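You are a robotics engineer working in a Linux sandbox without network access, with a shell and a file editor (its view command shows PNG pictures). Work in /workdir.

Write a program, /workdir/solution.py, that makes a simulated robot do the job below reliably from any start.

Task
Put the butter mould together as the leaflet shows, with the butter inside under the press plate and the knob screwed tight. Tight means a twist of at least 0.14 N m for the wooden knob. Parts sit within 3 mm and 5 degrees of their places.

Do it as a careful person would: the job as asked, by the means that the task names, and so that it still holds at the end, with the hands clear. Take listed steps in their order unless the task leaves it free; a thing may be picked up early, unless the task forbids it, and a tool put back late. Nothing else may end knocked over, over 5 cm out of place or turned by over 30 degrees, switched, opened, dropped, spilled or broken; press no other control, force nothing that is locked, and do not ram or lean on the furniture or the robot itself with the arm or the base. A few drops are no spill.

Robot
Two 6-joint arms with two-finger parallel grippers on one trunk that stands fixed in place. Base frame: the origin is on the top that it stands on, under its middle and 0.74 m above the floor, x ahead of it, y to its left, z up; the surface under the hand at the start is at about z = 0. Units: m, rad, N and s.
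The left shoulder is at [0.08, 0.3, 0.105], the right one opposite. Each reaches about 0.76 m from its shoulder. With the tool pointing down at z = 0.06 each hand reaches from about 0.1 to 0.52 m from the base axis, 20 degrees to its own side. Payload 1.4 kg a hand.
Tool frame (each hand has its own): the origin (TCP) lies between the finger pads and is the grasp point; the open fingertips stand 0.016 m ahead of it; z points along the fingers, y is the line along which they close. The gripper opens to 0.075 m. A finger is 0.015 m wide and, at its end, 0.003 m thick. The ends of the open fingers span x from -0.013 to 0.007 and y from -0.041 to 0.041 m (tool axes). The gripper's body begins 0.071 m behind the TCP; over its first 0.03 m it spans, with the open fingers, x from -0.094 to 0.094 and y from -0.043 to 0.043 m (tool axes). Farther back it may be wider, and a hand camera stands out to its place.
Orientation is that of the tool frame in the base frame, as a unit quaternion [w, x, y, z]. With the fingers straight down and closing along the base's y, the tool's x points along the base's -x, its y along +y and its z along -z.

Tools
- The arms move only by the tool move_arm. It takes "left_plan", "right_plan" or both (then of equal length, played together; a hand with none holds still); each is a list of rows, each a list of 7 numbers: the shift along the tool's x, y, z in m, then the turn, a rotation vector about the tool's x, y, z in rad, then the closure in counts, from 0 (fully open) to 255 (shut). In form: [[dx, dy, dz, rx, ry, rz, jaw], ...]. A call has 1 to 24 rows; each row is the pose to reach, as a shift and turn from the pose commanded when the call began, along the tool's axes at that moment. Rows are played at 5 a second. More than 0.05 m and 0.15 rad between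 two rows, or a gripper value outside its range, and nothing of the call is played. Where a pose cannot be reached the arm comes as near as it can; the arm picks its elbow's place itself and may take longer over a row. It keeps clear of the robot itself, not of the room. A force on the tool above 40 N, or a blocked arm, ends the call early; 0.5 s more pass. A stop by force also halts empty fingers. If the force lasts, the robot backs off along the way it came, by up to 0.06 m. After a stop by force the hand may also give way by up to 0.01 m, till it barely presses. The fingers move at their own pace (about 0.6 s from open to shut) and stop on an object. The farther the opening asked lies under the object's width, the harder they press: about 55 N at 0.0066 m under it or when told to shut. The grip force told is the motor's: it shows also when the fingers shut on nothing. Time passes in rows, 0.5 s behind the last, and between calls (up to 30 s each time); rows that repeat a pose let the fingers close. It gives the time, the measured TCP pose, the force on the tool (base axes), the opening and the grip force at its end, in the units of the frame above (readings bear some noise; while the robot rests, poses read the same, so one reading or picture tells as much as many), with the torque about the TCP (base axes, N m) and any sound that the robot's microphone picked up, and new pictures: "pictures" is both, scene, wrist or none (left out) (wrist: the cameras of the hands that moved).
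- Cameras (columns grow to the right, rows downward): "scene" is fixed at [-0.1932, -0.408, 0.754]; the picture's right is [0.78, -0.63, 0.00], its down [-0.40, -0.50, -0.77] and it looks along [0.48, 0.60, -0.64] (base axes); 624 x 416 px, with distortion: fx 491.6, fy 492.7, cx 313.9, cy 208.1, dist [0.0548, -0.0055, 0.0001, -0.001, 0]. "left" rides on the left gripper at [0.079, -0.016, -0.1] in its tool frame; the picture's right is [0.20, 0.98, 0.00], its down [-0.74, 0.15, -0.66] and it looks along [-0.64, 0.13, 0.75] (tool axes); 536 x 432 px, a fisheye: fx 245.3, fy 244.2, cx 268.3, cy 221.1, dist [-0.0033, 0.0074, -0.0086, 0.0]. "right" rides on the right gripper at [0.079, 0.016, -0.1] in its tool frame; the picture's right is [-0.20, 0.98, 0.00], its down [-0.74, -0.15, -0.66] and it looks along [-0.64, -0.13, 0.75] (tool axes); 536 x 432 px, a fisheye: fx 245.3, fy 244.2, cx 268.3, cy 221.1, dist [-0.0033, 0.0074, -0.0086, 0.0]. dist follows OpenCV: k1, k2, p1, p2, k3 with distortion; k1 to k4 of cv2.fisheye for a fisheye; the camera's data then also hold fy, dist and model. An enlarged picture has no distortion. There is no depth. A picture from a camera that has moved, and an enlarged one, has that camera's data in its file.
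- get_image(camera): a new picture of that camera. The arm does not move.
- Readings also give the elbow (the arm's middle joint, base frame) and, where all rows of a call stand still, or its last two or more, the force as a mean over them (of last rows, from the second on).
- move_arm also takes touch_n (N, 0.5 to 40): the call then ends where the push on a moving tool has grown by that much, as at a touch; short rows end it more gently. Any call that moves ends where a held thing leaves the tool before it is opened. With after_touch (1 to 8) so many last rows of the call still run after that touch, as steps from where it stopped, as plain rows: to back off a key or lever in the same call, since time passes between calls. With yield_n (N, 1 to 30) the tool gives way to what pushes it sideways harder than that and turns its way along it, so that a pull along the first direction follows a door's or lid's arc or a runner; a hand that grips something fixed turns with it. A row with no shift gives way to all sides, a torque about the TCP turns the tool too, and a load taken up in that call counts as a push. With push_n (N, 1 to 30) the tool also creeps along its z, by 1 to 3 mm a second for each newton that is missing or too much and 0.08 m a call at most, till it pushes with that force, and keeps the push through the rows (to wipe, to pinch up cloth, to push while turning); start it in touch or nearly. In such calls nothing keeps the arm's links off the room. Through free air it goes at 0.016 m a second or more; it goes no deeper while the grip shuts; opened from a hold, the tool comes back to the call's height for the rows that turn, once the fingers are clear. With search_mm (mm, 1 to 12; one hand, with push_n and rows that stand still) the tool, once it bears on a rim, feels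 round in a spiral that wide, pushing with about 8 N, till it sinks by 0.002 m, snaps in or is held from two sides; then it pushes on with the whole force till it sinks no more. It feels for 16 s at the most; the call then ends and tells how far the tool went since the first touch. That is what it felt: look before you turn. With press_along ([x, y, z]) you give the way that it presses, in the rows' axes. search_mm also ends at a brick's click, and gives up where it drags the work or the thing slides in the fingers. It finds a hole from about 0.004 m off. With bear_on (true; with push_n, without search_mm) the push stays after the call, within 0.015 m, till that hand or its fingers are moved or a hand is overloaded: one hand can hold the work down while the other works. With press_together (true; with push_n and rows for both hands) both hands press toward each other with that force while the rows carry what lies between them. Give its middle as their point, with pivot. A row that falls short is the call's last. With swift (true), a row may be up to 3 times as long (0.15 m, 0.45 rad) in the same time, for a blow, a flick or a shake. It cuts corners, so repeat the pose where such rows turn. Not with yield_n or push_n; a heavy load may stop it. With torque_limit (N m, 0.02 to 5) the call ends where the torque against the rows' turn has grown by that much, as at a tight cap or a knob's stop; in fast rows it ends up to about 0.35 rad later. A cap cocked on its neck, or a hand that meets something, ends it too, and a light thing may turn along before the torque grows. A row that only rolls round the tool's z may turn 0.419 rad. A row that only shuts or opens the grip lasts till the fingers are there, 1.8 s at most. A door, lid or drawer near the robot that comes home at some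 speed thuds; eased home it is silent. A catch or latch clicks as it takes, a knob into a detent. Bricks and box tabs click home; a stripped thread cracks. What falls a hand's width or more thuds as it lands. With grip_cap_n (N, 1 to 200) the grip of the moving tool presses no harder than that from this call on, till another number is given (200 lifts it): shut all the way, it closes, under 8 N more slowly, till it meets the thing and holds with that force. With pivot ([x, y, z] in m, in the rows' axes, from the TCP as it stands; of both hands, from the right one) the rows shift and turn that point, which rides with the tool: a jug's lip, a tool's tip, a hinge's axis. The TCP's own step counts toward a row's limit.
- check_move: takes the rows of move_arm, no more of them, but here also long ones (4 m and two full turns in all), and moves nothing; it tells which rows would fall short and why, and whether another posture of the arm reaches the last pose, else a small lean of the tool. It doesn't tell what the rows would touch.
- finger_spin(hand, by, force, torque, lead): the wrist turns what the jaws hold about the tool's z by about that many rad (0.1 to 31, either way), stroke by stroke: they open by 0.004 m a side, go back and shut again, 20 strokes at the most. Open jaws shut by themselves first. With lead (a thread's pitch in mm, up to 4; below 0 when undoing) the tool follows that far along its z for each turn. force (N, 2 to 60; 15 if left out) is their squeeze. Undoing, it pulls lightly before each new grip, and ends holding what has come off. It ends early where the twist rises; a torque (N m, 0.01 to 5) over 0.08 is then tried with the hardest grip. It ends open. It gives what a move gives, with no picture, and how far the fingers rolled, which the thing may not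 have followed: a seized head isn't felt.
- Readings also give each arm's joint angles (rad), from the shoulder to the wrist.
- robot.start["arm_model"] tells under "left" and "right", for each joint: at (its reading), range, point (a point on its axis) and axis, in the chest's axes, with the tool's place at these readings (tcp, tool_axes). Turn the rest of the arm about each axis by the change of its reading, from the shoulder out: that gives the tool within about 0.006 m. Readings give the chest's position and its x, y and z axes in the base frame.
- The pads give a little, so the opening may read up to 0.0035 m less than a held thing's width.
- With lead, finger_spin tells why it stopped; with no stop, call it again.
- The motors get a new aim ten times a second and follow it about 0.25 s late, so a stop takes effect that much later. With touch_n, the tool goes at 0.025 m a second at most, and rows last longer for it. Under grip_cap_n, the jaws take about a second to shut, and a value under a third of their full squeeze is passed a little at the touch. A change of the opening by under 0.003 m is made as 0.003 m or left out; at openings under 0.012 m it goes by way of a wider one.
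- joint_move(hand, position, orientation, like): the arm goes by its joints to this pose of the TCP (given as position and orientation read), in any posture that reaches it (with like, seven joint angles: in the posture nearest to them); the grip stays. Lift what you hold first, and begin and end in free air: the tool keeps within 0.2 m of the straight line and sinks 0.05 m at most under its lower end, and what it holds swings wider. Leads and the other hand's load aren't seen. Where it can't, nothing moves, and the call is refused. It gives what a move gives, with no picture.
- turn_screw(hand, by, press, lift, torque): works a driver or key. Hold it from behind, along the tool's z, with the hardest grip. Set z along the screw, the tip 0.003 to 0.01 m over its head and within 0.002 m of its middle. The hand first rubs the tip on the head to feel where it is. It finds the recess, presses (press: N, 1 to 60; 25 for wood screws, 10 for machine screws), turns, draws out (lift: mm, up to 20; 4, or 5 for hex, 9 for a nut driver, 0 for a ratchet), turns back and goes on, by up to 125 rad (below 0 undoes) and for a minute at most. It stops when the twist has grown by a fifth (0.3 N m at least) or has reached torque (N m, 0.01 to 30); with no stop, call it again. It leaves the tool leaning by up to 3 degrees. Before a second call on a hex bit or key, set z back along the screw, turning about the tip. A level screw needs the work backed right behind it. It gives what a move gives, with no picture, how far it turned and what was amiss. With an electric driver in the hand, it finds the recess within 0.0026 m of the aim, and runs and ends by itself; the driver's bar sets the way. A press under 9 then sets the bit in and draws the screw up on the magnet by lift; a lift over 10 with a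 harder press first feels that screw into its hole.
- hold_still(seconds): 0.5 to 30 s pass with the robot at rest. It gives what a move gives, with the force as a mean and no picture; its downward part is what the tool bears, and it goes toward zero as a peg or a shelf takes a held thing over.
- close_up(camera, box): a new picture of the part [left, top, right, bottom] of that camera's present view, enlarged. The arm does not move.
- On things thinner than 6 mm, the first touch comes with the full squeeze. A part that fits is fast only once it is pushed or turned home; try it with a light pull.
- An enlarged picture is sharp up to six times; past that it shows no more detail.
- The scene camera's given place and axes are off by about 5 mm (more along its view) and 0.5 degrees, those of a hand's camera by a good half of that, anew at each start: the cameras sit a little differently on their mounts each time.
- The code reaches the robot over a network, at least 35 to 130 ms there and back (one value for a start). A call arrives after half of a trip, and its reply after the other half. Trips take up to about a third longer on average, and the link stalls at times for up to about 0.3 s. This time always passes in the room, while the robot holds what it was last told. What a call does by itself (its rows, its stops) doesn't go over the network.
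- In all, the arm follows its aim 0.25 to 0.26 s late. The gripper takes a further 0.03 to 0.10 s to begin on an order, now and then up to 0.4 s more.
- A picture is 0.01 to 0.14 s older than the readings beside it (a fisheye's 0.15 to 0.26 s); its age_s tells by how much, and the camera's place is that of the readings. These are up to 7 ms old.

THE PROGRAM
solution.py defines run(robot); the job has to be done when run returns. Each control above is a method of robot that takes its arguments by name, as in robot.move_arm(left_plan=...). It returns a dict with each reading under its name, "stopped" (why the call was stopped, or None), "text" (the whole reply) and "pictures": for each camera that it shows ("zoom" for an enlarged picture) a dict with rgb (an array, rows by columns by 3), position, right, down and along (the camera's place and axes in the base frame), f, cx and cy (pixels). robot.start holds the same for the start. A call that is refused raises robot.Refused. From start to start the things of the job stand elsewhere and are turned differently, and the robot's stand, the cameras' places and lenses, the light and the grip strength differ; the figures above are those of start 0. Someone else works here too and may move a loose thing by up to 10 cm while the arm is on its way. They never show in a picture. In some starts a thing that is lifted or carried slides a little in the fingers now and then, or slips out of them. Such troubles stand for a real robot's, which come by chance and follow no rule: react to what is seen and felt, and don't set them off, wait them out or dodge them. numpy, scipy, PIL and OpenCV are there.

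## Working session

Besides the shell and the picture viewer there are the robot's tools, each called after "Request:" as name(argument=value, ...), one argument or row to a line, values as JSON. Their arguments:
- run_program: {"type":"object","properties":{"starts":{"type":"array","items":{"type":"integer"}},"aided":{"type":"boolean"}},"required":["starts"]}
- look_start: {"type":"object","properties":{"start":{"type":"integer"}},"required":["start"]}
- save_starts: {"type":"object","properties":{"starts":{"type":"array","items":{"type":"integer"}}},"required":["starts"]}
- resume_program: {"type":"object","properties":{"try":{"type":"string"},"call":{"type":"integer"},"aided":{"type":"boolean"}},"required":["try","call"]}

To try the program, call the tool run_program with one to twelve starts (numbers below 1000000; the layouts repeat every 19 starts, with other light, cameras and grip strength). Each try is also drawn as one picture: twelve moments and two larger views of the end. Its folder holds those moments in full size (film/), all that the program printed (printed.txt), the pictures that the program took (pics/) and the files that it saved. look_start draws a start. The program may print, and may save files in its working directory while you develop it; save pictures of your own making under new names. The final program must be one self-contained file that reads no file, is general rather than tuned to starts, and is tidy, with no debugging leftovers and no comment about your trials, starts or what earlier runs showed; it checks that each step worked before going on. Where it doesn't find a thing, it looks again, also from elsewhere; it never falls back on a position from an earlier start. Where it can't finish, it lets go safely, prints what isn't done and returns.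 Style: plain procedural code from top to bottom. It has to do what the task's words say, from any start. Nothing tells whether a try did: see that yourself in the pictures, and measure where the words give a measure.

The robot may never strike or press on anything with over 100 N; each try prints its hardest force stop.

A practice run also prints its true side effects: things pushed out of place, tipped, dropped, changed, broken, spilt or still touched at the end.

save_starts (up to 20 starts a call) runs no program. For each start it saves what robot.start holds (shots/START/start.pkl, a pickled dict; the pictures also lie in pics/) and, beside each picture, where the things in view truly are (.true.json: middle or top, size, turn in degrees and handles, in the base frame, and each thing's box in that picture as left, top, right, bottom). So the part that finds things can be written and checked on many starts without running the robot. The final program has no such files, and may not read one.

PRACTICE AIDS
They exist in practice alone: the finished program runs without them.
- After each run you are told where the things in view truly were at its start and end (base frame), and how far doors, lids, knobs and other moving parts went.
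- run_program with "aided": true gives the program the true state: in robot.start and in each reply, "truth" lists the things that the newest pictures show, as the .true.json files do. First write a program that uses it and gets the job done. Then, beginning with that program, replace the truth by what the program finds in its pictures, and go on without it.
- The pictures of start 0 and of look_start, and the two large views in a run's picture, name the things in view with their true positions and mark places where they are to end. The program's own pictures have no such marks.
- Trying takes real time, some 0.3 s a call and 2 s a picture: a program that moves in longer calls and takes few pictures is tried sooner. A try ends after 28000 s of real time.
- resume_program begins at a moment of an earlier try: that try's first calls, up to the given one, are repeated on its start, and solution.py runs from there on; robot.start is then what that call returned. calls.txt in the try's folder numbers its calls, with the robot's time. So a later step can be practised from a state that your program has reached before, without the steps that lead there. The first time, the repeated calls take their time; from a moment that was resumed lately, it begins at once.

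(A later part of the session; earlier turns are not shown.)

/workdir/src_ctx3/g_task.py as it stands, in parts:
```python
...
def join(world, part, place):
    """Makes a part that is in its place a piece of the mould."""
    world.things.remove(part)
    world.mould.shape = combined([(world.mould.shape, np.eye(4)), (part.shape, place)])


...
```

Request:
run_program(
  starts=[140,141,142,143,144,145,146,147,148,149,150,151],
)

```text
start 140: the program ran to its end; ended at 815 s after 416 calls; force stops 0; side effects: none; picture: runs/111_start140/film.png
truly, at the start (base frame, m): mould base middle [0.356, 0.331, 0.011], turned 3.0 degrees; mould side middle [0.227, 0.528, 0.045], turned 117.0 degrees; mould end middle [0.449, 0.529, 0.04], turned -58.0 degrees; mould clamp middle [0.337, -0.133, 0.02], turned -51.0 degrees; mould side middle [0.281, 0.556, 0.045], turned 117.0 degrees; mould end middle [0.48, 0.478, 0.04], turned -58.0 degrees; mould clamp middle [0.327, 0.171, 0.02], turned -86.0 degrees; butter block middle [0.472, 0.057, 0.029], turned -85.0 degrees; press plate middle [0.327, -0.014, 0.016], turned -16.0 degrees; wooden knob middle [0.342, 0.063, 0.019], turned -174.0 degrees; side holder middle [0.254, 0.542, 0.012], turned -63.0 degrees; end holder middle [0.465, 0.503, 0.012], turned -58.0 degrees; butter dish middle [0.472, 0.057, 0.005], turned -85.0 degrees
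truly, at the end (base frame, m): mould base middle [0.356, 0.331, 0.011], turned 3.0 degrees; mould side middle [0.358, 0.296, 0.047], turned 3.0 degrees; mould end middle [0.422, 0.334, 0.052], turned 3.0 degrees; mould clamp middle [0.271, 0.327, 0.072], turned -177.0 degrees; mould side middle [0.355, 0.366, 0.047], turned -177.0 degrees; mould end middle [0.289, 0.328, 0.052], turned 2.0 degrees; mould clamp middle [0.442, 0.335, 0.072], turned 3.0 degrees; press plate middle [0.355, 0.331, 0.088], turned 3.0 degrees; wooden knob middle [0.355, 0.331, 0.111], turned -148.0 degrees; side holder middle [0.254, 0.542, 0.012], turned -63.0 degrees; end holder middle [0.464, 0.504, 0.012], turned -59.0 degrees
The mould is together and the knob is tight.

start 141: the program ran to its end; ended at 748 s after 456 calls; force stops 0; side effects: none; picture: runs/111_start141/film.png
truly, at the start (base frame, m): mould base middle [0.287, 0.02, 0.011], turned -179.0 degrees; mould side middle [0.205, 0.26, 0.045], turned 84.0 degrees; mould end middle [0.468, 0.196, 0.04], turned -79.0 degrees; mould clamp middle [0.326, -0.144, 0.02], turned 9.0 degrees; mould side middle [0.265, 0.253, 0.045], turned 84.0 degrees; mould end middle [0.48, 0.137, 0.04], turned -79.0 degrees; mould clamp middle [0.2, -0.349, 0.02], turned 141.0 degrees; butter block middle [0.469, -0.229, 0.029], turned -85.0 degrees; press plate middle [0.445, -0.411, 0.016], turned -34.0 degrees; wooden knob middle [0.272, -0.218, 0.019], turned 131.0 degrees; butter dish middle [0.469, -0.229, 0.005], turned -85.0 degrees; end holder middle [0.474, 0.167, 0.012], turned -79.0 degrees; side holder middle [0.235, 0.257, 0.012], turned -96.0 degrees; leaflet middle [0.65, -0.05, 0.133],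 turned -92.0 degrees; scrubbing brush middle [0.71, 0.473, 0.042], turned -96.0 degrees
truly, at the end (base frame, m): mould base middle [0.287, 0.02, 0.011], turned -179.0 degrees; mould side middle [0.287, -0.015, 0.047], turned 1.0 degrees; mould end middle [0.353, 0.021, 0.052], turned -179.0 degrees; mould clamp middle [0.201, 0.018, 0.072], turned 1.0 degrees; mould side middle [0.286, 0.054, 0.047], turned -179.0 degrees; mould end middle [0.22, 0.018, 0.052], turned -179.0 degrees; mould clamp middle [0.372, 0.021, 0.072], turned -179.0 degrees; press plate middle [0.286, 0.02, 0.088], turned 0.0 degrees; wooden knob middle [0.286, 0.02, 0.111], turned 179.0 degrees; side holder middle [0.235, 0.257, 0.012], turned -96.0 degrees; butter dish middle [0.469, -0.229, 0.005], turned -85.0 degrees; end holder middle [0.474, 0.167, 0.012], turned -79.0 degrees
The mould is together and the knob is tight.

start 142: the program ran to its end; ended at 762 s after 399 calls; force stops 0; side effects: none; picture: runs/111_start142/film.png
truly, at the start (base frame, m): mould base middle [0.324, 0.031, 0.011], turned 82.0 degrees; mould side middle [0.217, 0.332, 0.045], turned 72.0 degrees; mould end middle [0.486, 0.261, 0.04], turned -90.0 degrees; mould clamp middle [0.256, -0.185, 0.02], turned -37.0 degrees; mould side middle [0.274, 0.313, 0.045], turned 72.0 degrees; mould end middle [0.485, 0.201, 0.04], turned -90.0 degrees; mould clamp middle [0.455, -0.034, 0.02], turned -174.0 degrees; butter block middle [0.418, -0.208, 0.029], turned -103.0 degrees; press plate middle [0.298, -0.361, 0.016], turned -12.0 degrees; wooden knob middle [0.413, -0.392, 0.019], turned 143.0 degrees; butter dish middle [0.418, -0.208, 0.005], turned -103.0 degrees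; end holder middle [0.486, 0.231, 0.012], turned -90.0 degrees; side holder middle [0.245, 0.322, 0.012], turned -108.0 degrees; leaflet middle [0.623, -0.07, 0.133], turned -95.0 degrees; scrubbing brush middle [0.71, 0.473, 0.042], turned -96.0 degrees
truly, at the end (base frame, m): mould base middle [0.324, 0.032, 0.011], turned 81.0 degrees; mould side middle [0.359, 0.026, 0.047], turned 81.0 degrees; mould end middle [0.315, -0.034, 0.052], turned -99.0 degrees; mould clamp middle [0.337, 0.116, 0.072], turned -99.0 degrees; mould side middle [0.29, 0.037, 0.047], turned -99.0 degrees; mould end middle [0.335, 0.097, 0.052], turned -99.0 degrees; mould clamp middle [0.311, -0.053, 0.072], turned -99.0 degrees; press plate middle [0.325, 0.03, 0.088], turned 81.0 degrees; wooden knob middle [0.325, 0.03, 0.111], turned -161.0 degrees; side holder middle [0.245, 0.322, 0.012], turned -108.0 degrees; butter dish middle [0.418, -0.208, 0.005], turned -103.0 degrees; end holder middle [0.486, 0.231, 0.012], turned -91.0 degrees
The mould is together and the knob is tight.

start 143: the program ran to its end; ended at 870 s after 526 calls; force stops 0; side effects: none; picture: runs/111_start143/film.png
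truly, at the start (base frame, m): mould base middle [0.266, 0.067, 0.011], turned 14.0 degrees; mould side middle [0.25, 0.369, 0.045], turned 63.0 degrees; mould end middle [0.484, 0.37, 0.04], turned -86.0 degrees; mould clamp middle [0.149, -0.099, 0.02], turned -109.0 degrees; mould side middle [0.303, 0.342, 0.045], turned 63.0 degrees; mould end middle [0.487, 0.31, 0.04], turned -86.0 degrees; mould clamp middle [0.439, -0.298, 0.02], turned 78.0 degrees; butter block middle [0.384, -0.13, 0.029], turned -88.0 degrees; press plate middle [0.234, -0.313, 0.016], turned -18.0 degrees; wooden knob middle [0.176, -0.198, 0.019], turned -140.0 degrees; end holder middle [0.485, 0.34, 0.012], turned -86.0 degrees; side holder middle [0.277, 0.355, 0.012], turned -117.0 degrees; butter dish middle [0.384, -0.13, 0.005], turned -88.0 degrees; leaflet middle [0.662, 0.102, 0.133], turned -87.0 degrees; scrubbing brush middle [0.71, 0.573, 0.042], turned -96.0 degrees
truly, at the end (base frame, m): mould base middle [0.266, 0.067, 0.011], turned 14.0 degrees; mould side middle [0.259, 0.101, 0.047], turned -166.0 degrees; mould end middle [0.332, 0.083, 0.052], turned -166.0 degrees; mould clamp middle [0.184, 0.047, 0.072], turned -166.0 degrees; mould side middle [0.275, 0.033, 0.047], turned 14.0 degrees; mould end middle [0.202, 0.051, 0.052], turned -166.0 degrees; mould clamp middle [0.35, 0.087, 0.072], turned -166.0 degrees; press plate middle [0.268, 0.066, 0.088], turned 13.0 degrees; wooden knob middle [0.268, 0.066, 0.111], turned -62.0 degrees; side holder middle [0.277, 0.355, 0.012], turned -117.0 degrees; end holder middle [0.485, 0.34, 0.012], turned -86.0 degrees; butter dish middle [0.384, -0.13, 0.005], turned -88.0 degrees
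Trouble: the knob is not where it was.
The mould is together and the knob is tight.

start 144: the program ran to its end; ended at 774 s after 418 calls; force stops 0; side effects: none; picture: runs/111_start144/film.png
truly, at the start (base frame, m): mould base middle [0.224, 0.227, 0.011], turned -108.0 degrees; mould side middle [0.229, 0.582, 0.045], turned 77.0 degrees; mould end middle [0.423, 0.473, 0.04], turned -52.0 degrees; mould clamp middle [0.424, 0.263, 0.02], turned -87.0 degrees; mould side middle [0.288, 0.568, 0.045], turned 77.0 degrees; mould end middle [0.46, 0.426, 0.04], turned -52.0 degrees; mould clamp middle [0.214, -0.072, 0.02], turned 177.0 degrees; butter block middle [0.418, 0.019, 0.029], turned -93.0 degrees; press plate middle [0.326, -0.144, 0.016], turned 19.0 degrees; wooden knob middle [0.449, -0.15, 0.019], turned -153.0 degrees; end holder middle [0.442, 0.449, 0.012], turned -52.0 degrees; leaflet middle [0.635, 0.223, 0.133], turned -90.0 degrees; butter dish middle [0.418, 0.019, 0.005], turned -93.0 degrees; side holder middle [0.258, 0.575, 0.012], turned -103.0 degrees
truly, at the end (base frame, m): mould base middle [0.224, 0.227, 0.011], turned -108.0 degrees; mould side middle [0.191, 0.239, 0.047], turned -108.0 degrees; mould end middle [0.246, 0.291, 0.052], turned -108.0 degrees; mould clamp middle [0.198, 0.147, 0.072], turned -108.0 degrees; mould side middle [0.258, 0.217, 0.047], turned 72.0 degrees; mould end middle [0.204, 0.164, 0.052], turned -108.0 degrees; mould clamp middle [0.251, 0.309, 0.072], turned -108.0 degrees; butter block middle [0.223, 0.227, 0.047], turned -109.0 degrees; press plate middle [0.226, 0.229, 0.088], turned 72.0 degrees; wooden knob middle [0.226, 0.229, 0.111], turned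 -80.0 degrees; side holder middle [0.258, 0.575, 0.012], turned -103.0 degrees; end holder middle [0.442, 0.449, 0.012], turned -52.0 degrees
The mould is together and the knob is tight.

start 145: the program ran to its end; ended at 902 s after 480 calls; force stops 0; side effects: none; picture: runs/111_start145/film.png
truly, at the start (base frame, m): mould base middle [0.302, 0.15, 0.011], turned -17.0 degrees; mould side middle [0.209, 0.387, 0.045], turned 116.0 degrees; mould end middle [0.448, 0.383, 0.04], turned -124.0 degrees; mould clamp middle [0.238, -0.182, 0.02], turned -126.0 degrees; mould side middle [0.263, 0.413, 0.045], turned 116.0 degrees; mould end middle [0.415, 0.334, 0.04], turned -124.0 degrees; mould clamp middle [0.352, -0.345, 0.02], turned 33.0 degrees; butter block middle [0.437, -0.082, 0.029], turned -63.0 degrees; press plate middle [0.472, -0.365, 0.016], turned -133.0 degrees; wooden knob middle [0.296, -0.047, 0.019], turned -130.0 degrees; side holder middle [0.236, 0.4, 0.012], turned -64.0 degrees; butter dish middle [0.437, -0.082, 0.005], turned -63.0 degrees; end holder middle [0.431, 0.359, 0.012], turned -124.0 degrees
truly, at the end (base frame, m): mould base middle [0.302, 0.151, 0.011], turned -17.0 degrees; mould side middle [0.292, 0.117, 0.047], turned -17.0 degrees; mould end middle [0.239, 0.171, 0.052], turned 163.0 degrees; mould clamp middle [0.221, 0.176, 0.072], turned -17.0 degrees; mould side middle [0.313, 0.184, 0.047], turned 163.0 degrees; mould end middle [0.366, 0.131, 0.052], turned 163.0 degrees; mould clamp middle [0.384, 0.125, 0.072], turned 163.0 degrees; press plate middle [0.303, 0.15, 0.088], turned -17.0 degrees; wooden knob middle [0.303, 0.15, 0.111], turned 51.0 degrees; side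 holder middle [0.236, 0.4, 0.012], turned -65.0 degrees; end holder middle [0.432, 0.359, 0.012], turned -124.0 degrees
Trouble: the plate is not where it was.
The mould is together and the knob is tight.

start 146: the program ran to its end; ended at 767 s after 414 calls; force stops 0; side effects: none; picture: runs/111_start146/film.png
truly, at the start (base frame, m): mould base middle [0.197, 0.01, 0.011], turned -96.0 degrees; mould side middle [0.264, 0.329, 0.045], turned 86.0 degrees; mould end middle [0.439, 0.272, 0.04], turned -81.0 degrees; mould clamp middle [0.245, -0.244, 0.02], turned 116.0 degrees; mould side middle [0.324, 0.325, 0.045], turned 86.0 degrees; mould end middle [0.449, 0.213, 0.04], turned -81.0 degrees; mould clamp middle [0.394, 0.006, 0.02], turned 78.0 degrees; butter block middle [0.432, -0.218, 0.029], turned -83.0 degrees; press plate middle [0.369, -0.408, 0.016], turned -125.0 degrees; wooden knob middle [0.523, -0.343, 0.019], turned 69.0 degrees; end holder middle [0.444, 0.243, 0.012], turned -81.0 degrees; butter dish middle [0.432, -0.218, 0.005], turned -83.0 degrees; side holder middle [0.294, 0.327, 0.012], turned -94.0 degrees; scrubbing brush middle [0.71, 0.473, 0.042], turned -96.0 degrees; leaflet middle [0.659, 0.009, 0.133], turned -88.0 degrees
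truly, at the end (base frame, m): mould base middle [0.197, 0.01, 0.011], turned -96.0 degrees; mould side middle [0.232, 0.006, 0.047], turned 83.0 degrees; mould end middle [0.189, -0.056, 0.052], turned -96.0 degrees; mould clamp middle [0.187, -0.074, 0.072], turned 83.0 degrees; mould side middle [0.162, 0.014, 0.047], turned -97.0 degrees; mould end middle [0.204, 0.077, 0.052], turned -97.0 degrees; mould clamp middle [0.207, 0.095, 0.072], turned 83.0 degrees; press plate middle [0.197, 0.011, 0.088], turned -97.0 degrees; wooden knob middle [0.197, 0.011, 0.111], turned -5.0 degrees; side holder middle [0.294, 0.327, 0.012], turned -94.0 degrees; end holder middle [0.444, 0.243, 0.012], turned -81.0 degrees; butter dish middle [0.432, -0.218, 0.005], turned -83.0 degrees
The mould is together and the knob is tight.

start 147: the program ran to its end; ended at 767 s after 424 calls; force stops 0; side effects: none; picture: runs/111_start147/film.png
truly, at the start (base frame, m): mould base middle [0.236, 0.087, 0.011], turned -176.0 degrees; mould side middle [0.223, 0.303, 0.045], turned 121.0 degrees; mould end middle [0.441, 0.257, 0.04], turned -79.0 degrees; mould clamp middle [0.485, 0.053, 0.02], turned -170.0 degrees; mould side middle [0.274, 0.333, 0.045], turned 121.0 degrees; mould end middle [0.453, 0.198, 0.04], turned -79.0 degrees; mould clamp middle [0.181, -0.14, 0.02], turned -82.0 degrees; butter block middle [0.47, -0.11, 0.029], turned -90.0 degrees; press plate middle [0.376, -0.323, 0.016], turned -40.0 degrees; wooden knob middle [0.622, -0.159, 0.019], turned -86.0 degrees; end holder middle [0.447, 0.228, 0.012], turned -79.0 degrees; side holder middle [0.248, 0.318, 0.012], turned -59.0 degrees; butter dish middle [0.47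, -0.11, 0.005], turned -90.0 degrees; leaflet middle [0.664, 0.13, 0.133], turned -84.0 degrees; scrubbing brush middle [0.71, 0.573, 0.042], turned -96.0 degrees
truly, at the end (base frame, m): mould base middle [0.236, 0.087, 0.011], turned -176.0 degrees; mould side middle [0.238, 0.052, 0.047], turned 4.0 degrees; mould end middle [0.303, 0.092, 0.052], turned -177.0 degrees; mould clamp middle [0.151, 0.082, 0.072], turned -176.0 degrees; mould side middle [0.234, 0.122, 0.047], turned -176.0 degrees; mould end middle [0.169, 0.083, 0.052], turned -177.0 degrees; mould clamp middle [0.322, 0.093, 0.072], turned 4.0 degrees; press plate middle [0.235, 0.087, 0.088], turned 3.0 degrees; wooden knob middle [0.235, 0.087, 0.111], turned -53.0 degrees; side holder middle [0.248, 0.318, 0.012], turned -59.0 degrees; end holder middle [0.446, 0.229, 0.012], turned -80.0 degrees
The mould is together and the knob is tight.

start 148: the program ran to its end; ended at 1004 s after 476 calls; force stops 0; side effects: none; picture: runs/111_start148/film.png
truly, at the start (base frame, m): mould base middle [0.255, 0.279, 0.011], turned -18.0 degrees; mould side middle [0.302, 0.549, 0.045], turned 97.0 degrees; mould end middle [0.471, 0.397, 0.04], turned -55.0 degrees; mould clamp middle [0.347, 0.122, 0.02], turned 70.0 degrees; mould side middle [0.362, 0.557, 0.045], turned 97.0 degrees; mould end middle [0.505, 0.348, 0.04], turned -55.0 degrees; mould clamp middle [0.335, 0.047, 0.02], turned -112.0 degrees; butter block middle [0.474, 0.012, 0.029], turned -93.0 degrees; press plate middle [0.436, -0.186, 0.016], turned 77.0 degrees; wooden knob middle [0.241, -0.126, 0.019], turned 15.0 degrees; end holder middle [0.488, 0.372, 0.012], turned -55.0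 degrees; leaflet middle [0.674, 0.249, 0.133], turned -89.0 degrees; side holder middle [0.332, 0.553, 0.012], turned -83.0 degrees; butter dish middle [0.474, 0.012, 0.005], turned -93.0 degrees
truly, at the end (base frame, m): mould base middle [0.255, 0.279, 0.011], turned -18.0 degrees; mould side middle [0.266, 0.312, 0.047], turned 162.0 degrees; mould end middle [0.191, 0.299, 0.052], turned -18.0 degrees; mould clamp middle [0.337, 0.252, 0.072], turned 162.0 degrees; mould side middle [0.245, 0.245, 0.047], turned -18.0 degrees; mould end middle [0.318, 0.258, 0.052], turned -18.0 degrees; mould clamp middle [0.174, 0.305, 0.072], turned -18.0 degrees; butter block middle [0.255, 0.277, 0.047], turned -17.0 degrees; press plate middle [0.256, 0.278, 0.088], turned -18.0 degrees; wooden knob middle [0.256, 0.278, 0.111], turned -23.0 degrees; side holder middle [0.332, 0.553, 0.012], turned -83.0 degrees; end holder middle [0.488, 0.373, 0.012], turned -55.0 degrees
Trouble: the plate slipped out of the fingers.
Trouble: the plate slipped out of the fingers.
The mould is together and the knob is tight.

start 149: the program ran to its end; ended at 795 s after 436 calls; force stops 0; side effects: none; picture: runs/111_start149/film.png
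truly, at the start (base frame, m): mould base middle [0.247, -0.079, 0.011], turned -178.0 degrees; mould side middle [0.193, 0.179, 0.045], turned 79.0 degrees; mould end middle [0.386, 0.151, 0.04], turned -81.0 degrees; mould clamp middle [0.296, -0.544, 0.02], turned -43.0 degrees; mould side middle [0.251, 0.168, 0.045], turned 79.0 degrees; mould end middle [0.396, 0.092, 0.04], turned -81.0 degrees; mould clamp middle [0.193, -0.224, 0.02], turned 3.0 degrees; butter block middle [0.396, -0.386, 0.029], turned -79.0 degrees; press plate middle [0.175, -0.451, 0.016], turned 102.0 degrees; wooden knob middle [0.424, -0.201, 0.019], turned 40.0 degrees; butter dish middle [0.396, -0.386, 0.005], turned -79.0 degrees; end holder middle [0.391, 0.122, 0.012], turned -81.0 degrees; side holder middle [0.222, 0.174, 0.012], turned -101.0 degrees; scrubbing brush middle [0.71, 0.373, 0.042], turned -96.0 degrees; leaflet middle [0.645, -0.061, 0.133], turned -92.0 degrees
truly, at the end (base frame, m): mould base middle [0.247, -0.08, 0.011], turned -177.0 degrees; mould side middle [0.248, -0.115, 0.047], turned 2.0 degrees; mould end middle [0.314, -0.077, 0.052], turned -178.0 degrees; mould clamp middle [0.162, -0.083, 0.072], turned 2.0 degrees; mould side middle [0.246, -0.045, 0.047], turned -178.0 degrees; mould end middle [0.181, -0.083, 0.052], turned -178.0 degrees; mould clamp middle [0.333, -0.076, 0.072], turned 2.0 degrees; butter block middle [0.248, -0.08, 0.047], turned 2.0 degrees; press plate middle [0.249, -0.08, 0.088], turned -179.0 degrees; wooden knob middle [0.249, -0.08, 0.111], turned 63.0 degrees; butter dish middle [0.396, -0.386, 0.005], turned -79.0 degrees; side holder middle [0.222, 0.174, 0.012], turned -101.0 degrees; end holder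 middle [0.391, 0.122, 0.012], turned -81.0 degrees
The mould is together and the knob is tight.

start 150: the program ran to its end; ended at 759 s after 417 calls; force stops 0; side effects: none; picture: runs/111_start150/film.png
truly, at the start (base frame, m): mould base middle [0.3, 0.012, 0.011], turned -156.0 degrees; mould side middle [0.231, 0.3, 0.045], turned 114.0 degrees; mould end middle [0.452, 0.262, 0.04], turned -84.0 degrees; mould clamp middle [0.193, -0.159, 0.02], turned -81.0 degrees; mould side middle [0.286, 0.324, 0.045], turned 114.0 degrees; mould end middle [0.458, 0.202, 0.04], turned -84.0 degrees; mould clamp middle [0.191, -0.422, 0.02], turned 88.0 degrees; butter block middle [0.458, -0.221, 0.029], turned -90.0 degrees; press plate middle [0.477, -0.381, 0.016], turned -20.0 degrees; wooden knob middle [0.291, -0.146, 0.019], turned 57.0 degrees; end holder middle [0.455, 0.232, 0.012], turned -84.0 degrees; butter dish middle [0.458, -0.221, 0.005], turned -90.0 degrees; side holder middle [0.259, 0.312, 0.012], turned -66.0 degrees; leaflet middle [0.667, -0.058, 0.133], turned -94.0 degrees; scrubbing brush middle [0.71, 0.473, 0.042], turned -96.0 degrees
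truly, at the end (base frame, m): mould base middle [0.3, 0.012, 0.011], turned -156.0 degrees; mould side middle [0.314, -0.019, 0.047], turned 24.0 degrees; mould end middle [0.361, 0.04, 0.052], turned -156.0 degrees; mould clamp middle [0.378, 0.048, 0.072], turned -156.0 degrees; mould side middle [0.286, 0.045, 0.047], turned -156.0 degrees; mould end middle [0.24, -0.015, 0.052], turned -156.0 degrees; mould clamp middle [0.222, -0.023, 0.072], turned -156.0 degrees; butter block middle [0.3, 0.011, 0.047], turned -156.0 degrees; press plate middle [0.3, 0.013, 0.088], turned 24.0 degrees; wooden knob middle [0.3, 0.013, 0.111], turned 70.0 degrees; side holder middle [0.259, 0.312, 0.012], turned -66.0 degrees; end holder middle [0.455, 0.233, 0.012], turned -85.0 degrees; butter dish middle [0.458, -0.221, 0.005], turned -90.0 degrees
The mould is together and the knob is tight.

start 151: the program ran to its end; ended at 826 s after 416 calls; force stops 0; side effects: none; picture: runs/111_start151/film.png
truly, at the start (base frame, m): mould base middle [0.221, 0.122, 0.011], turned 178.0 degrees; mould side middle [0.222, 0.458, 0.045], turned 83.0 degrees; mould end middle [0.443, 0.473, 0.04], turned -94.0 degrees; mould clamp middle [0.231, -0.015, 0.02], turned -89.0 degrees; mould side middle [0.282, 0.451, 0.045], turned 83.0 degrees; mould end middle [0.44, 0.413, 0.04], turned -94.0 degrees; mould clamp middle [0.515, -0.086, 0.02], turned -176.0 degrees; butter block middle [0.426, -0.033, 0.029], turned -86.0 degrees; press plate middle [0.267, -0.14, 0.016], turned -128.0 degrees; wooden knob middle [0.57, -0.161, 0.019], turned -100.0 degrees; side holder middle [0.252, 0.455, 0.012], turned -97.0 degrees; butter dish middle [0.426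, -0.033, 0.005], turned -86.0 degrees; end holder middle [0.441, 0.443, 0.012], turned -94.0 degrees
truly, at the end (base frame, m): mould base middle [0.221, 0.122, 0.011], turned 178.0 degrees; mould side middle [0.222, 0.157, 0.047], turned 178.0 degrees; mould end middle [0.154, 0.124, 0.052], turned 178.0 degrees; mould clamp middle [0.136, 0.124, 0.072], turned 178.0 degrees; mould side middle [0.22, 0.087, 0.047], turned -2.0 degrees; mould end middle [0.288, 0.12, 0.052], turned 178.0 degrees; mould clamp middle [0.307, 0.119, 0.072], turned 178.0 degrees; press plate middle [0.222, 0.121, 0.088], turned 178.0 degrees; wooden knob middle [0.222, 0.121, 0.111], turned -56.0 degrees; side holder middle [0.252, 0.455, 0.012], turned -97.0 degrees; end holder middle [0.441, 0.443, 0.012], turned -94.0 degrees
The mould is together and the knob is tight.
```

```bash
cd /workdir && cmp solution.py final_v4.py && echo "solution = final_v4" && for s in $(seq 140 151); do d=runs/111_start$s; echo $s checks $(grep -c check_move $d/calls.txt) "|" $(tr '\n' ' ' < $d/printed.txt); done; ls dev | tr '\n' ' '; ls runs/111_start148
```

```text
solution = final_v4
140 checks 0 | The mould is together and the knob is tight.
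141 checks 36 | The mould is together and the knob is tight.
142 checks 12 | The mould is together and the knob is tight.
143 checks 63 | Trouble: the knob is not where it was. The mould is together and the knob is tight.
144 checks 0 | The mould is together and the knob is tight.
145 checks 0 | Trouble: the plate is not where it was. The mould is together and the knob is tight.
146 checks 2 | The mould is together and the knob is tight.
147 checks 16 | The mould is together and the knob is tight.
148 checks 5 | Trouble: the plate slipped out of the fingers. Trouble: the plate slipped out of the fingers. The mould is together and the knob is tight.
149 checks 22 | The mould is together and the knob is tight.
150 checks 24 | The mould is together and the knob is tight.
151 checks 0 | The mould is together and the knob is tight.
__pycache__ b7.txt bm.pkl cal0.pkl cal1.pkl cal2.pkl cal3.pkl cal4.pkl cal5.pkl cal6.pkl cal7.pkl cal8.pkl cal9.pkl chaos.txt colours.pkl end0.pkl end1.pkl f0.txt f1.txt fit17.pkl fit7.pkl fit8.pkl k0.py kin.pkl lay.py lint.py mont.py nudge0.pkl nudge1.pkl o1.txt o2.txt pres0.pkl pres1.pkl rebuild.py resume.txt self.npy slide0.pkl slide1.pkl sol.py sum.sh t1.py t10.py t11.py t12.py t13.py t14.py t15.py t16.py t17.py t2.py t3.py t4.py t5.py t6.py t7.py t8.py t9.py t_44.py t_a.py t_b.py t_b4.py t_b7.py t_bd.py t_bd2.py t_bd3.py t_bd4.py t_bd5.py t_bd6.py t_bias.py t_bmodel.py t_bmodel2.py t_butter.py t_crowd.py t_disc.py t_end.py t_flat.py t_flip.py t_flip2.py t_flip3.py t_flip4.py t_fric.py t_insp.py t_knob.py t_meet.py t_mem.py t_nudge.py t_paper.py t_phase.py t_pick.py t_plan36.py t_pres.py t_pres2.py t_rad.py t_rad2.py t_rad3.py t_reach.py t_refit2.py t_sag.py t_seek.py t_seek2.py t_seek3.py t_seek4.py t_self.py t_self2.py t_self3.py t_self4.py t_show.py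 t_sink.py t_slide.py t_survey.py t_survey2.py t_taken.py t_wedge.py t_worn.py t_z.py t_z2.py v0.py v1.py v2.py x_a.py x_b4.py x_b5.py x_b6.py x_b7.py x_bdata.py x_butter.py x_butter2.py x_butter3.py x_centre.py x_chaos.py x_collect.py x_drop.py x_early.py x_fric.py x_k129.py x_knob.py x_knob2.py x_knob3.py x_probe.py x_rebuilt.py x_resume.py x_self.py x_self2.py x_side.py x_stall.py x_stats.py x_trials.py x_wedge.py z0.pkl z1.pkl calls.txt
film
film.png
pics
printed.txt
solution.py
```

View /workdir/runs/111_start148/film.png

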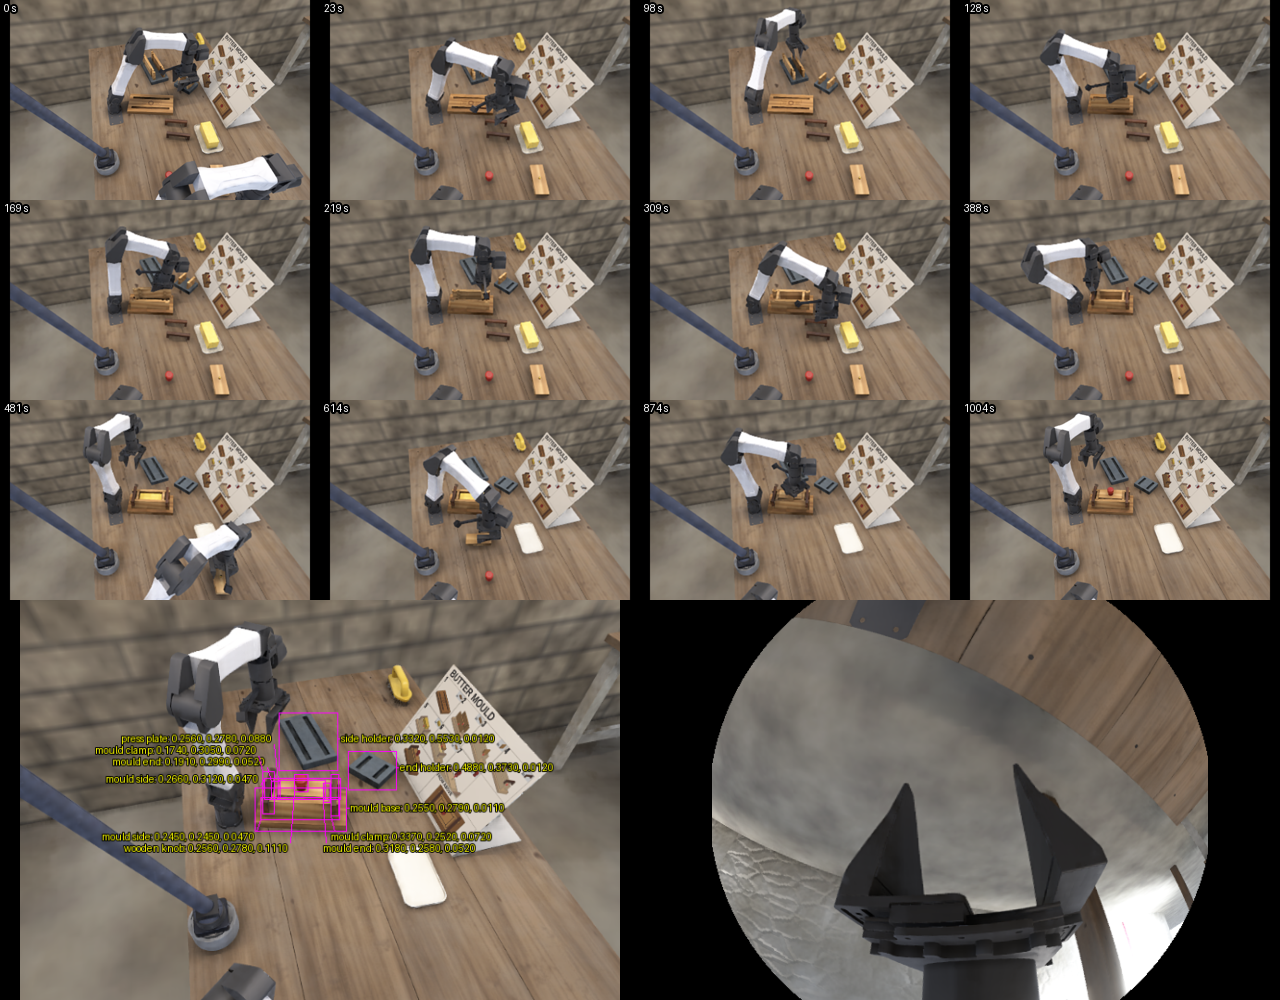

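Request:
run_program(
  starts=[152,153,154,155,156,157,158],
)

```text
start 152: the program ran to its end; ended at 1014 s after 522 calls; force stops 0; side effects: none; picture: runs/112_start152/film.png
truly, at the start (base frame, m): mould base middle [0.387, 0.336, 0.011], turned 26.0 degrees; mould side middle [0.215, 0.617, 0.045], turned 66.0 degrees; mould end middle [0.447, 0.556, 0.04], turned -102.0 degrees; mould clamp middle [0.165, 0.265, 0.02], turned -169.0 degrees; mould side middle [0.269, 0.592, 0.045], turned 66.0 degrees; mould end middle [0.435, 0.497, 0.04], turned -102.0 degrees; mould clamp middle [0.536, -0.099, 0.02], turned -16.0 degrees; butter block middle [0.44, 0.036, 0.029], turned -90.0 degrees; press plate middle [0.373, -0.167, 0.016], turned 59.0 degrees; wooden knob middle [0.139, -0.062, 0.019], turned -21.0 degrees; leaflet middle [0.644, 0.272, 0.133], turned -88.0 degrees; end holder middle [0.441, 0.526, 0.012], turned -102.0 degrees; butter dish middle [0.44, 0.036, 0.005], turned -90.0 degrees; side holder middle [0.242, 0.605, 0.012], turned -114.0 degrees
truly, at the end (base frame, m): mould base middle [0.387, 0.336, 0.011], turned 26.0 degrees; mould side middle [0.372, 0.367, 0.047], turned -154.0 degrees; mould end middle [0.327, 0.307, 0.052], turned -154.0 degrees; mould clamp middle [0.311, 0.298, 0.072], turned -154.0 degrees; mould side middle [0.403, 0.305, 0.047], turned 26.0 degrees; mould end middle [0.447, 0.366, 0.052], turned -154.0 degrees; mould clamp middle [0.464, 0.373, 0.072], turned 26.0 degrees; press plate middle [0.388, 0.336, 0.088], turned -154.0 degrees; wooden knob middle [0.388, 0.336, 0.111], turned 1.0 degrees; side holder middle [0.242, 0.605, 0.012], turned -114.0 degrees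; end holder middle [0.441, 0.526, 0.012], turned -102.0 degrees
Trouble: the plate is not where it was.
Trouble: the plate slipped out of the fingers.
The mould is together and the knob is tight.

start 153: the program ran to its end; ended at 764 s after 397 calls; force stops 0; side effects: none; picture: runs/112_start153/film.png
truly, at the start (base frame, m): mould base middle [0.296, 0.056, 0.011], turned -70.0 degrees; mould side middle [0.192, 0.408, 0.045], turned 111.0 degrees; mould end middle [0.397, 0.32, 0.04], turned -57.0 degrees; mould clamp middle [0.444, 0.106, 0.02], turned -3.0 degrees; mould side middle [0.248, 0.43, 0.045], turned 111.0 degrees; mould end middle [0.429, 0.27, 0.04], turned -57.0 degrees; mould clamp middle [0.109, -0.09, 0.02], turned -102.0 degrees; butter block middle [0.469, -0.092, 0.029], turned -87.0 degrees; press plate middle [0.289, -0.313, 0.016], turned 14.0 degrees; wooden knob middle [0.471, -0.313, 0.019], turned -165.0 degrees; side holder middle [0.22, 0.419, 0.012], turned -69.0 degrees; butter dish middle [0.469, -0.092, 0.005], turned -87.0 degrees; end holder middle [0.413, 0.295, 0.012], turned -57.0 degrees; leaflet middle [0.651, 0.055, 0.133], turned -94.0 degrees; scrubbing brush middle [0.71, 0.573, 0.042], turned -96.0 degrees
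truly, at the end (base frame, m): mould base middle [0.296, 0.056, 0.011], turned -70.0 degrees; mould side middle [0.329, 0.068, 0.047], turned 109.0 degrees; mould end middle [0.319, -0.006, 0.052], turned -70.0 degrees; mould clamp middle [0.267, 0.137, 0.072], turned 109.0 degrees; mould side middle [0.263, 0.045, 0.047], turned -70.0 degrees; mould end middle [0.274, 0.12, 0.052], turned -70.0 degrees; mould clamp middle [0.325, -0.024, 0.072], turned 109.0 degrees; butter block middle [0.298, 0.056, 0.047], turned -70.0 degrees; press plate middle [0.297, 0.055, 0.088], turned 110.0 degrees; wooden knob middle [0.297, 0.055, 0.111], turned -120.0 degrees; side holder middle [0.22, 0.419, 0.012], turned -69.0 degrees; end holder middle [0.412, 0.296, 0.012], turned -57.0 degrees
The mould is together and the knob is tight.

start 154: the program ran to its end; ended at 761 s after 404 calls; force stops 0; side effects: none; picture: runs/112_start154/film.png
truly, at the start (base frame, m): mould base middle [0.228, 0.051, 0.011], turned -31.0 degrees; mould side middle [0.212, 0.358, 0.045], turned 81.0 degrees; mould end middle [0.47, 0.317, 0.04], turned -92.0 degrees; mould clamp middle [0.202, -0.151, 0.02], turned -173.0 degrees; mould side middle [0.271, 0.348, 0.045], turned 81.0 degrees; mould end middle [0.468, 0.257, 0.04], turned -92.0 degrees; mould clamp middle [0.244, -0.422, 0.02], turned -102.0 degrees; butter block middle [0.393, -0.167, 0.029], turned -95.0 degrees; press plate middle [0.274, -0.301, 0.016], turned -4.0 degrees; wooden knob middle [0.487, -0.272, 0.019], turned 109.0 degrees; end holder middle [0.469, 0.287, 0.012], turned -92.0 degrees; butter dish middle [0.393, -0.167, 0.005], turned -95.0 degrees; side holder middle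 [0.241, 0.353, 0.012], turned -99.0 degrees; scrubbing brush middle [0.66, 0.523, 0.042], turned -96.0 degrees; leaflet middle [0.616, -0.003, 0.133], turned -93.0 degrees
truly, at the end (base frame, m): mould base middle [0.228, 0.051, 0.011], turned -31.0 degrees; mould side middle [0.21, 0.021, 0.047], turned -31.0 degrees; mould end middle [0.286, 0.018, 0.052], turned 149.0 degrees; mould clamp middle [0.301, 0.008, 0.072], turned 149.0 degrees; mould side middle [0.246, 0.081, 0.047], turned 149.0 degrees; mould end middle [0.171, 0.086, 0.052], turned 150.0 degrees; mould clamp middle [0.155, 0.095, 0.072], turned -31.0 degrees; press plate middle [0.228, 0.051, 0.088], turned 149.0 degrees; wooden knob middle [0.228, 0.051, 0.111], turned 144.0 degrees; side holder middle [0.241, 0.353, 0.012], turned -99.0 degrees; end holder middle [0.469, 0.287, 0.012], turned -92.0 degrees; butter dish middle [0.393, -0.167, 0.005], turned -95.0 degrees
The mould is together and the knob is tight.

start 155: the program ran to its end; ended at 886 s after 439 calls; force stops 0; side effects: none; picture: runs/112_start155/film.png
truly, at the start (base frame, m): mould base middle [0.348, 0.376, 0.011], turned 175.0 degrees; mould side middle [0.262, 0.634, 0.045], turned 76.0 degrees; mould end middle [0.504, 0.566, 0.04], turned -100.0 degrees; mould clamp middle [0.347, 0.233, 0.02], turned 22.0 degrees; mould side middle [0.32, 0.62, 0.045], turned 76.0 degrees; mould end middle [0.494, 0.507, 0.04], turned -100.0 degrees; mould clamp middle [0.259, 0.198, 0.02], turned -132.0 degrees; butter block middle [0.401, 0.013, 0.029], turned -78.0 degrees; press plate middle [0.178, 0.024, 0.016], turned -8.0 degrees; wooden knob middle [0.512, 0.278, 0.019], turned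 -9.0 degrees; leaflet middle [0.657, 0.238, 0.133], turned -88.0 degrees; end holder middle [0.499, 0.537, 0.012], turned -100.0 degrees; butter dish middle [0.401, 0.013, 0.005], turned -78.0 degrees; side holder middle [0.291, 0.627, 0.012], turned -104.0 degrees
truly, at the end (base frame, m): mould base middle [0.348, 0.376, 0.011], turned 175.0 degrees; mould side middle [0.352, 0.411, 0.047], turned 175.0 degrees; mould end middle [0.282, 0.382, 0.052], turned -6.0 degrees; mould clamp middle [0.263, 0.384, 0.072], turned 175.0 degrees; mould side middle [0.345, 0.341, 0.047], turned -5.0 degrees; mould end middle [0.415, 0.369, 0.052], turned -6.0 degrees; mould clamp middle [0.433, 0.368, 0.072], turned -5.0 degrees; butter block middle [0.348, 0.375, 0.047], turned -5.0 degrees; press plate middle [0.347, 0.376, 0.088], turned 174.0 degrees; wooden knob middle [0.347, 0.376, 0.111], turned -124.0 degrees; side holder middle [0.291, 0.627, 0.012], turned -104.0 degrees; end holder middle [0.499, 0.537, 0.012], turned -100.0 degrees
Trouble: the plate is not where it was.
The mould is together and the knob is tight.

start 156: the program ran to its end; ended at 724 s after 401 calls; force stops 0; side effects: none; picture: runs/112_start156/film.png
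truly, at the start (base frame, m): mould base middle [0.227, -0.047, 0.011], turned -173.0 degrees; mould side middle [0.184, 0.187, 0.045], turned 78.0 degrees; mould end middle [0.414, 0.203, 0.04], turned -65.0 degrees; mould clamp middle [0.335, -0.283, 0.02], turned -13.0 degrees; mould side middle [0.242, 0.175, 0.045], turned 78.0 degrees; mould end middle [0.439, 0.149, 0.04], turned -65.0 degrees; mould clamp middle [0.477, 0.02, 0.02], turned 27.0 degrees; butter block middle [0.459, -0.212, 0.029], turned -86.0 degrees; press plate middle [0.208, -0.364, 0.016], turned -137.0 degrees; wooden knob middle [0.555, -0.293, 0.019], turned 172.0 degrees; butter dish middle [0.459, -0.212, 0.005], turned -86.0 degrees; end holder middle [0.427, 0.176, 0.012], turned -65.0 degrees; side holder middle [0.213, 0.181, 0.012], turned -102.0 degrees; leaflet middle [0.672, 0.049, 0.133], turned -91.0 degrees; scrubbing brush middle [0.71, 0.473, 0.042], turned -96.0 degrees
truly, at the end (base frame, m): mould base middle [0.227, -0.047, 0.011], turned -173.0 degrees; mould side middle [0.231, -0.082, 0.047], turned 7.0 degrees; mould end middle [0.292, -0.039, 0.052], turned -173.0 degrees; mould clamp middle [0.312, -0.037, 0.072], turned 7.0 degrees; mould side middle [0.223, -0.013, 0.047], turned -173.0 degrees; mould end middle [0.161, -0.056, 0.052], turned -173.0 degrees; mould clamp middle [0.142, -0.058, 0.072], turned 7.0 degrees; butter block middle [0.226, -0.048, 0.047], turned -173.0 degrees; press plate middle [0.227, -0.047, 0.088], turned -174.0 degrees; wooden knob middle [0.227, -0.047, 0.111], turned -137.0 degrees; side holder middle [0.213, 0.181, 0.012], turned -102.0 degrees; end holder middle [0.426, 0.177, 0.012], turned -65.0 degrees; butter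 dish middle [0.459, -0.212, 0.005], turned -86.0 degrees
The mould is together and the knob is tight.

start 157: the program ran to its end; ended at 730 s after 422 calls; force stops 0; side effects: none; picture: runs/112_start157/film.png
truly, at the start (base frame, m): mould base middle [0.277, 0.307, 0.011], turned -157.0 degrees; mould side middle [0.193, 0.583, 0.045], turned 116.0 degrees; mould end middle [0.402, 0.558, 0.04], turned -55.0 degrees; mould clamp middle [0.164, 0.116, 0.02], turned 78.0 degrees; mould side middle [0.247, 0.609, 0.045], turned 116.0 degrees; mould end middle [0.436, 0.509, 0.04], turned -55.0 degrees; mould clamp middle [0.315, 0.109, 0.02], turned 128.0 degrees; butter block middle [0.45, 0.036, 0.029], turned -91.0 degrees; press plate middle [0.139, -0.089, 0.016], turned 15.0 degrees; wooden knob middle [0.324, -0.098, 0.019], turned 43.0 degrees; leaflet middle [0.639, 0.325, 0.133], turned -93.0 degrees; end holder middle [0.419, 0.534, 0.012], turned -55.0 degrees; butter dish middle [0.45, 0.036, 0.005], turned -91.0 degrees; side holder middle [0.22, 0.596, 0.012], turned -64.0 degrees
truly, at the end (base frame, m): mould base middle [0.276, 0.307, 0.011], turned -157.0 degrees; mould side middle [0.263, 0.34, 0.047], turned -158.0 degrees; mould end middle [0.214, 0.282, 0.052], turned -158.0 degrees; mould clamp middle [0.355, 0.34, 0.072], turned 22.0 degrees; mould side middle [0.289, 0.275, 0.047], turned 22.0 degrees; mould end middle [0.338, 0.333, 0.052], turned -158.0 degrees; mould clamp middle [0.197, 0.275, 0.072], turned 22.0 degrees; press plate middle [0.278, 0.308, 0.088], turned 22.0 degrees; wooden knob middle [0.278, 0.308, 0.111], turned -8.0 degrees; side holder middle [0.22, 0.596, 0.012],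 turned -64.0 degrees; end holder middle [0.419, 0.534, 0.012], turned -55.0 degrees
The mould is together and the knob is tight.

start 158: the program ran to its end; ended at 813 s after 446 calls; force stops 0; side effects: none; picture: runs/112_start158/film.png
truly, at the start (base frame, m): mould base middle [0.239, 0.212, 0.011], turned 81.0 degrees; mould side middle [0.167, 0.479, 0.045], turned 106.0 degrees; mould end middle [0.447, 0.378, 0.04], turned -115.0 degrees; mould clamp middle [0.336, -0.039, 0.02], turned -163.0 degrees; mould side middle [0.225, 0.495, 0.045], turned 106.0 degrees; mould end middle [0.422, 0.323, 0.04], turned -115.0 degrees; mould clamp middle [0.455, -0.149, 0.02], turned 48.0 degrees; butter block middle [0.482, 0.026, 0.029], turned -88.0 degrees; press plate middle [0.222, -0.027, 0.016], turned -118.0 degrees; wooden knob middle [0.38, 0.121, 0.019], turned 100.0 degrees; end holder middle [0.434, 0.35, 0.012], turned -115.0 degrees; leaflet middle [0.66, 0.227, 0.133], turned -91.0 degrees; side holder middle [0.196, 0.487, 0.012], turned -74.0 degrees; butter dish middle [0.482, 0.026, 0.005], turned -88.0 degrees
truly, at the end (base frame, m): mould base middle [0.239, 0.212, 0.011], turned 81.0 degrees; mould side middle [0.204, 0.218, 0.047], turned -99.0 degrees; mould end middle [0.228, 0.146, 0.052], turned -99.0 degrees; mould clamp middle [0.226, 0.128, 0.072], turned -99.0 degrees; mould side middle [0.273, 0.207, 0.047], turned 81.0 degrees; mould end middle [0.249, 0.278, 0.052], turned -99.0 degrees; mould clamp middle [0.252, 0.296, 0.072], turned -99.0 degrees; butter block middle [0.238, 0.212, 0.047], turned -99.0 degrees; press plate middle [0.239, 0.212, 0.088], turned -100.0 degrees; wooden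 knob middle [0.239, 0.212, 0.111], turned -161.0 degrees; side holder middle [0.196, 0.487, 0.012], turned -74.0 degrees; end holder middle [0.434, 0.35, 0.012], turned -115.0 degrees
The mould is together and the knob is tight.
```

```bash
cd /workdir; ls runs | tail -32 | tr '\n' ' '; echo; for d in runs/097* runs/098* runs/099*; do echo $d; cat $d/printed.txt; cat $d/solution.py | tail -25; tail -3 $d/calls.txt; break; done; sed -n 225,330p runs/112_start154/calls.txt | tr '\n' ';'; echo; ls runs/112_start154/pics | head -8;  ls runs/112_start154/pics | wc -l
```

```text
105_start130 105_start131 105_start132 105_start133 105_start134 105_start135 105_start136 105_start137 105_start138 105_start139 106_start129 109_start0 110_start129 111_start140 111_start141 111_start142 111_start143 111_start144 111_start145 111_start146 111_start147 111_start148 111_start149 111_start150 111_start151 112_start152 112_start153 112_start154 112_start155 112_start156 112_start157 112_start158 
runs/097_start119
def run(robot):
    robot.get_image(camera='scene')
250 435.2 s close_up
251 437.3 s move_arm
252 437.3 s get_image
225 407.4 s move_arm;226 407.5 s get_image;227 407.6 s close_up;228 411.3 s move_arm;229 411.4 s get_image;230 411.5 s close_up;231 413.6 s move_arm;232 413.6 s get_image;233 413.7 s close_up;234 415.2 s move_arm;235 417.0 s move_arm;236 422.4 s move_arm;237 424.9 s move_arm;238 424.9 s get_image;239 425.1 s close_up;240 425.1 s close_up;241 430.0 s move_arm;242 430.1 s get_image;243 430.2 s close_up;244 430.2 s close_up;245 434.5 s move_arm;246 434.6 s get_image;247 434.7 s close_up;248 434.8 s close_up;249 440.2 s move_arm;250 440.2 s get_image;251 440.4 s close_up;252 440.5 s close_up;253 442.5 s move_arm;254 444.7 s move_arm;255 444.8 s get_image;256 444.9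 s close_up;257 445.0 s close_up;258 445.7 s check_move;259 445.9 s check_move;260 446.0 s check_move;261 446.1 s check_move;262 451.5 s move_arm;263 453.9 s move_arm;264 454.0 s get_image;265 454.1 s close_up;266 457.9 s move_arm;267 458.0 s get_image;268 458.1 s close_up;269 460.2 s move_arm;270 460.3 s get_image;271 460.4 s close_up;272 462.5 s move_arm;273 464.3 s move_arm;274 469.8 s move_arm;275 472.6 s move_arm;276 472.7 s get_image;277 472.8 s close_up;278 472.9 s close_up;279 477.3 s move_arm;280 477.4 s get_image;281 477.5 s close_up;282 477.6 s close_up;283 483.9 s move_arm;284 489.2 s move_arm;285 492.1 s move_arm;286 492.2 s get_image;287 492.3 s close_up;288 492.4 s close_up;289 494.6 s move_arm;290 497.1 s move_arm;291 497.1 s get_image;292 497.2 s close_up;293 497.3 s close_up;294 503.7 s move_arm;295 509.2 s move_arm;296 511.4 s move_arm;297 511.5 s get_image;298 511.6 s close_up;299 513.9 s move_arm;300 514.0 s get_image;301 514.0 s close_up;302 515.3 s move_arm;303 517.0 s move_arm;304 518.8 s move_arm;305 524.2 s move_arm;306 527.0 s move_arm;307 527.1 s get_image;308 527.2 s close_up;309 527.3 s close_up;310 531.5 s move_arm;311 531.6 s get_image;312 531.7 s close_up;313 531.8 s close_up;314 538.1 s move_arm;315 539.7 s move_arm;316 539.8 s get_image;317 539.9 s close_up;318 540.0 s close_up;319 542.0 s move_arm;320 544.4 s move_arm;321 544.5 s get_image;322 544.6 s close_up;323 544.7 s close_up;324 550.7 s move_arm;325 552.3 s move_arm;326 557.8 s move_arm;327 561.6 s move_arm;328 561.6 s get_image;329 561.7 s close_up;330 561.8 s close_up;
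000_left.json
000_left.png
000_right.json
000_right.png
000_scene.json
000_scene.png
003_left.json
003_left.png
352
```

```bash
cd /workdir && cat > dev/t_yellow.py <<'EOF'
import sys,glob,os,numpy as np,cv2
for d in sys.argv[1:]:
    out=[]
    for f in sorted(glob.glob(f'runs/{d}/pics/*zoom*.png')):
        n=int(os.path.basename(f)[:3])
        if n<170: continue
        h=cv2.cvtColor(cv2.imread(f)[::4,::4],cv2.COLOR_BGR2HSV)
        y=((h[...,0]>=23)&(h[...,0]<=36)&(h[...,1]>70)&(h[...,2]>90)).mean()
        if y>0.06: out.append(f'{n}:{int(y*100)}')
    print(d,' '.join(out))
EOF
python3 dev/t_yellow.py 112_start157 112_start154 112_start152 111_start151 111_start147 111_start146 111_start145 111_start143 111_start142 111_start141 111_start140
```

```text
112_start157 253:20 256:19 259:11 265:24 266:12 270:23 271:11 274:22 275:12 278:23 279:12 282:24 283:11 286:23 287:10 290:24 291:12 294:24 295:11 300:9
112_start154 259:28 262:28 265:27 271:31 272:14 276:31 277:14 280:31 281:13 284:30 285:13 289:19
112_start152 303:23 306:23 309:22 316:40 317:17 320:38 321:18 324:35 325:17 328:28 329:15 333:29 334:15 337:28 338:14 341:29 342:15 345:28 346:14 349:29 350:15 354:19
111_start151 275:10 285:6
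111_start147 275:28 278:26 281:24 290:22 291:13 294:23 295:12 298:24 299:12 303:21 304:13 307:26 308:13 311:21 312:13 316:23
111_start146 254:28 257:28 263:30 264:13 267:24 268:11 272:22 273:10 276:19 277:9 280:18 281:10 284:18 285:9 288:18 289:10 292:18 293:11 296:18 297:9 300:20 301:9 306:9
111_start145 260:15 263:14 266:9 272:36 273:14 276:25 277:11 281:15 282:7 285:9 286:6 289:9 293:10 294:6 297:10 298:6 301:10 302:6 305:10 306:6 309:10 310:6 313:9 314:6 317:10 319:6 322:10 323:6 326:10 327:6 330:10 331:6 335:8
111_start143 
111_start142 256:29 259:29 267:36 268:17 271:34 272:16 275:29 276:14 279:24 280:13 283:24 284:13 288:24 289:12 293:20 294:6
111_start141 275:23 278:23
111_start140 274:20 278:19 281:15 288:21 289:10 292:25 293:10 297:22 298:10 301:22 302:9 305:22 306:10 310:12
```

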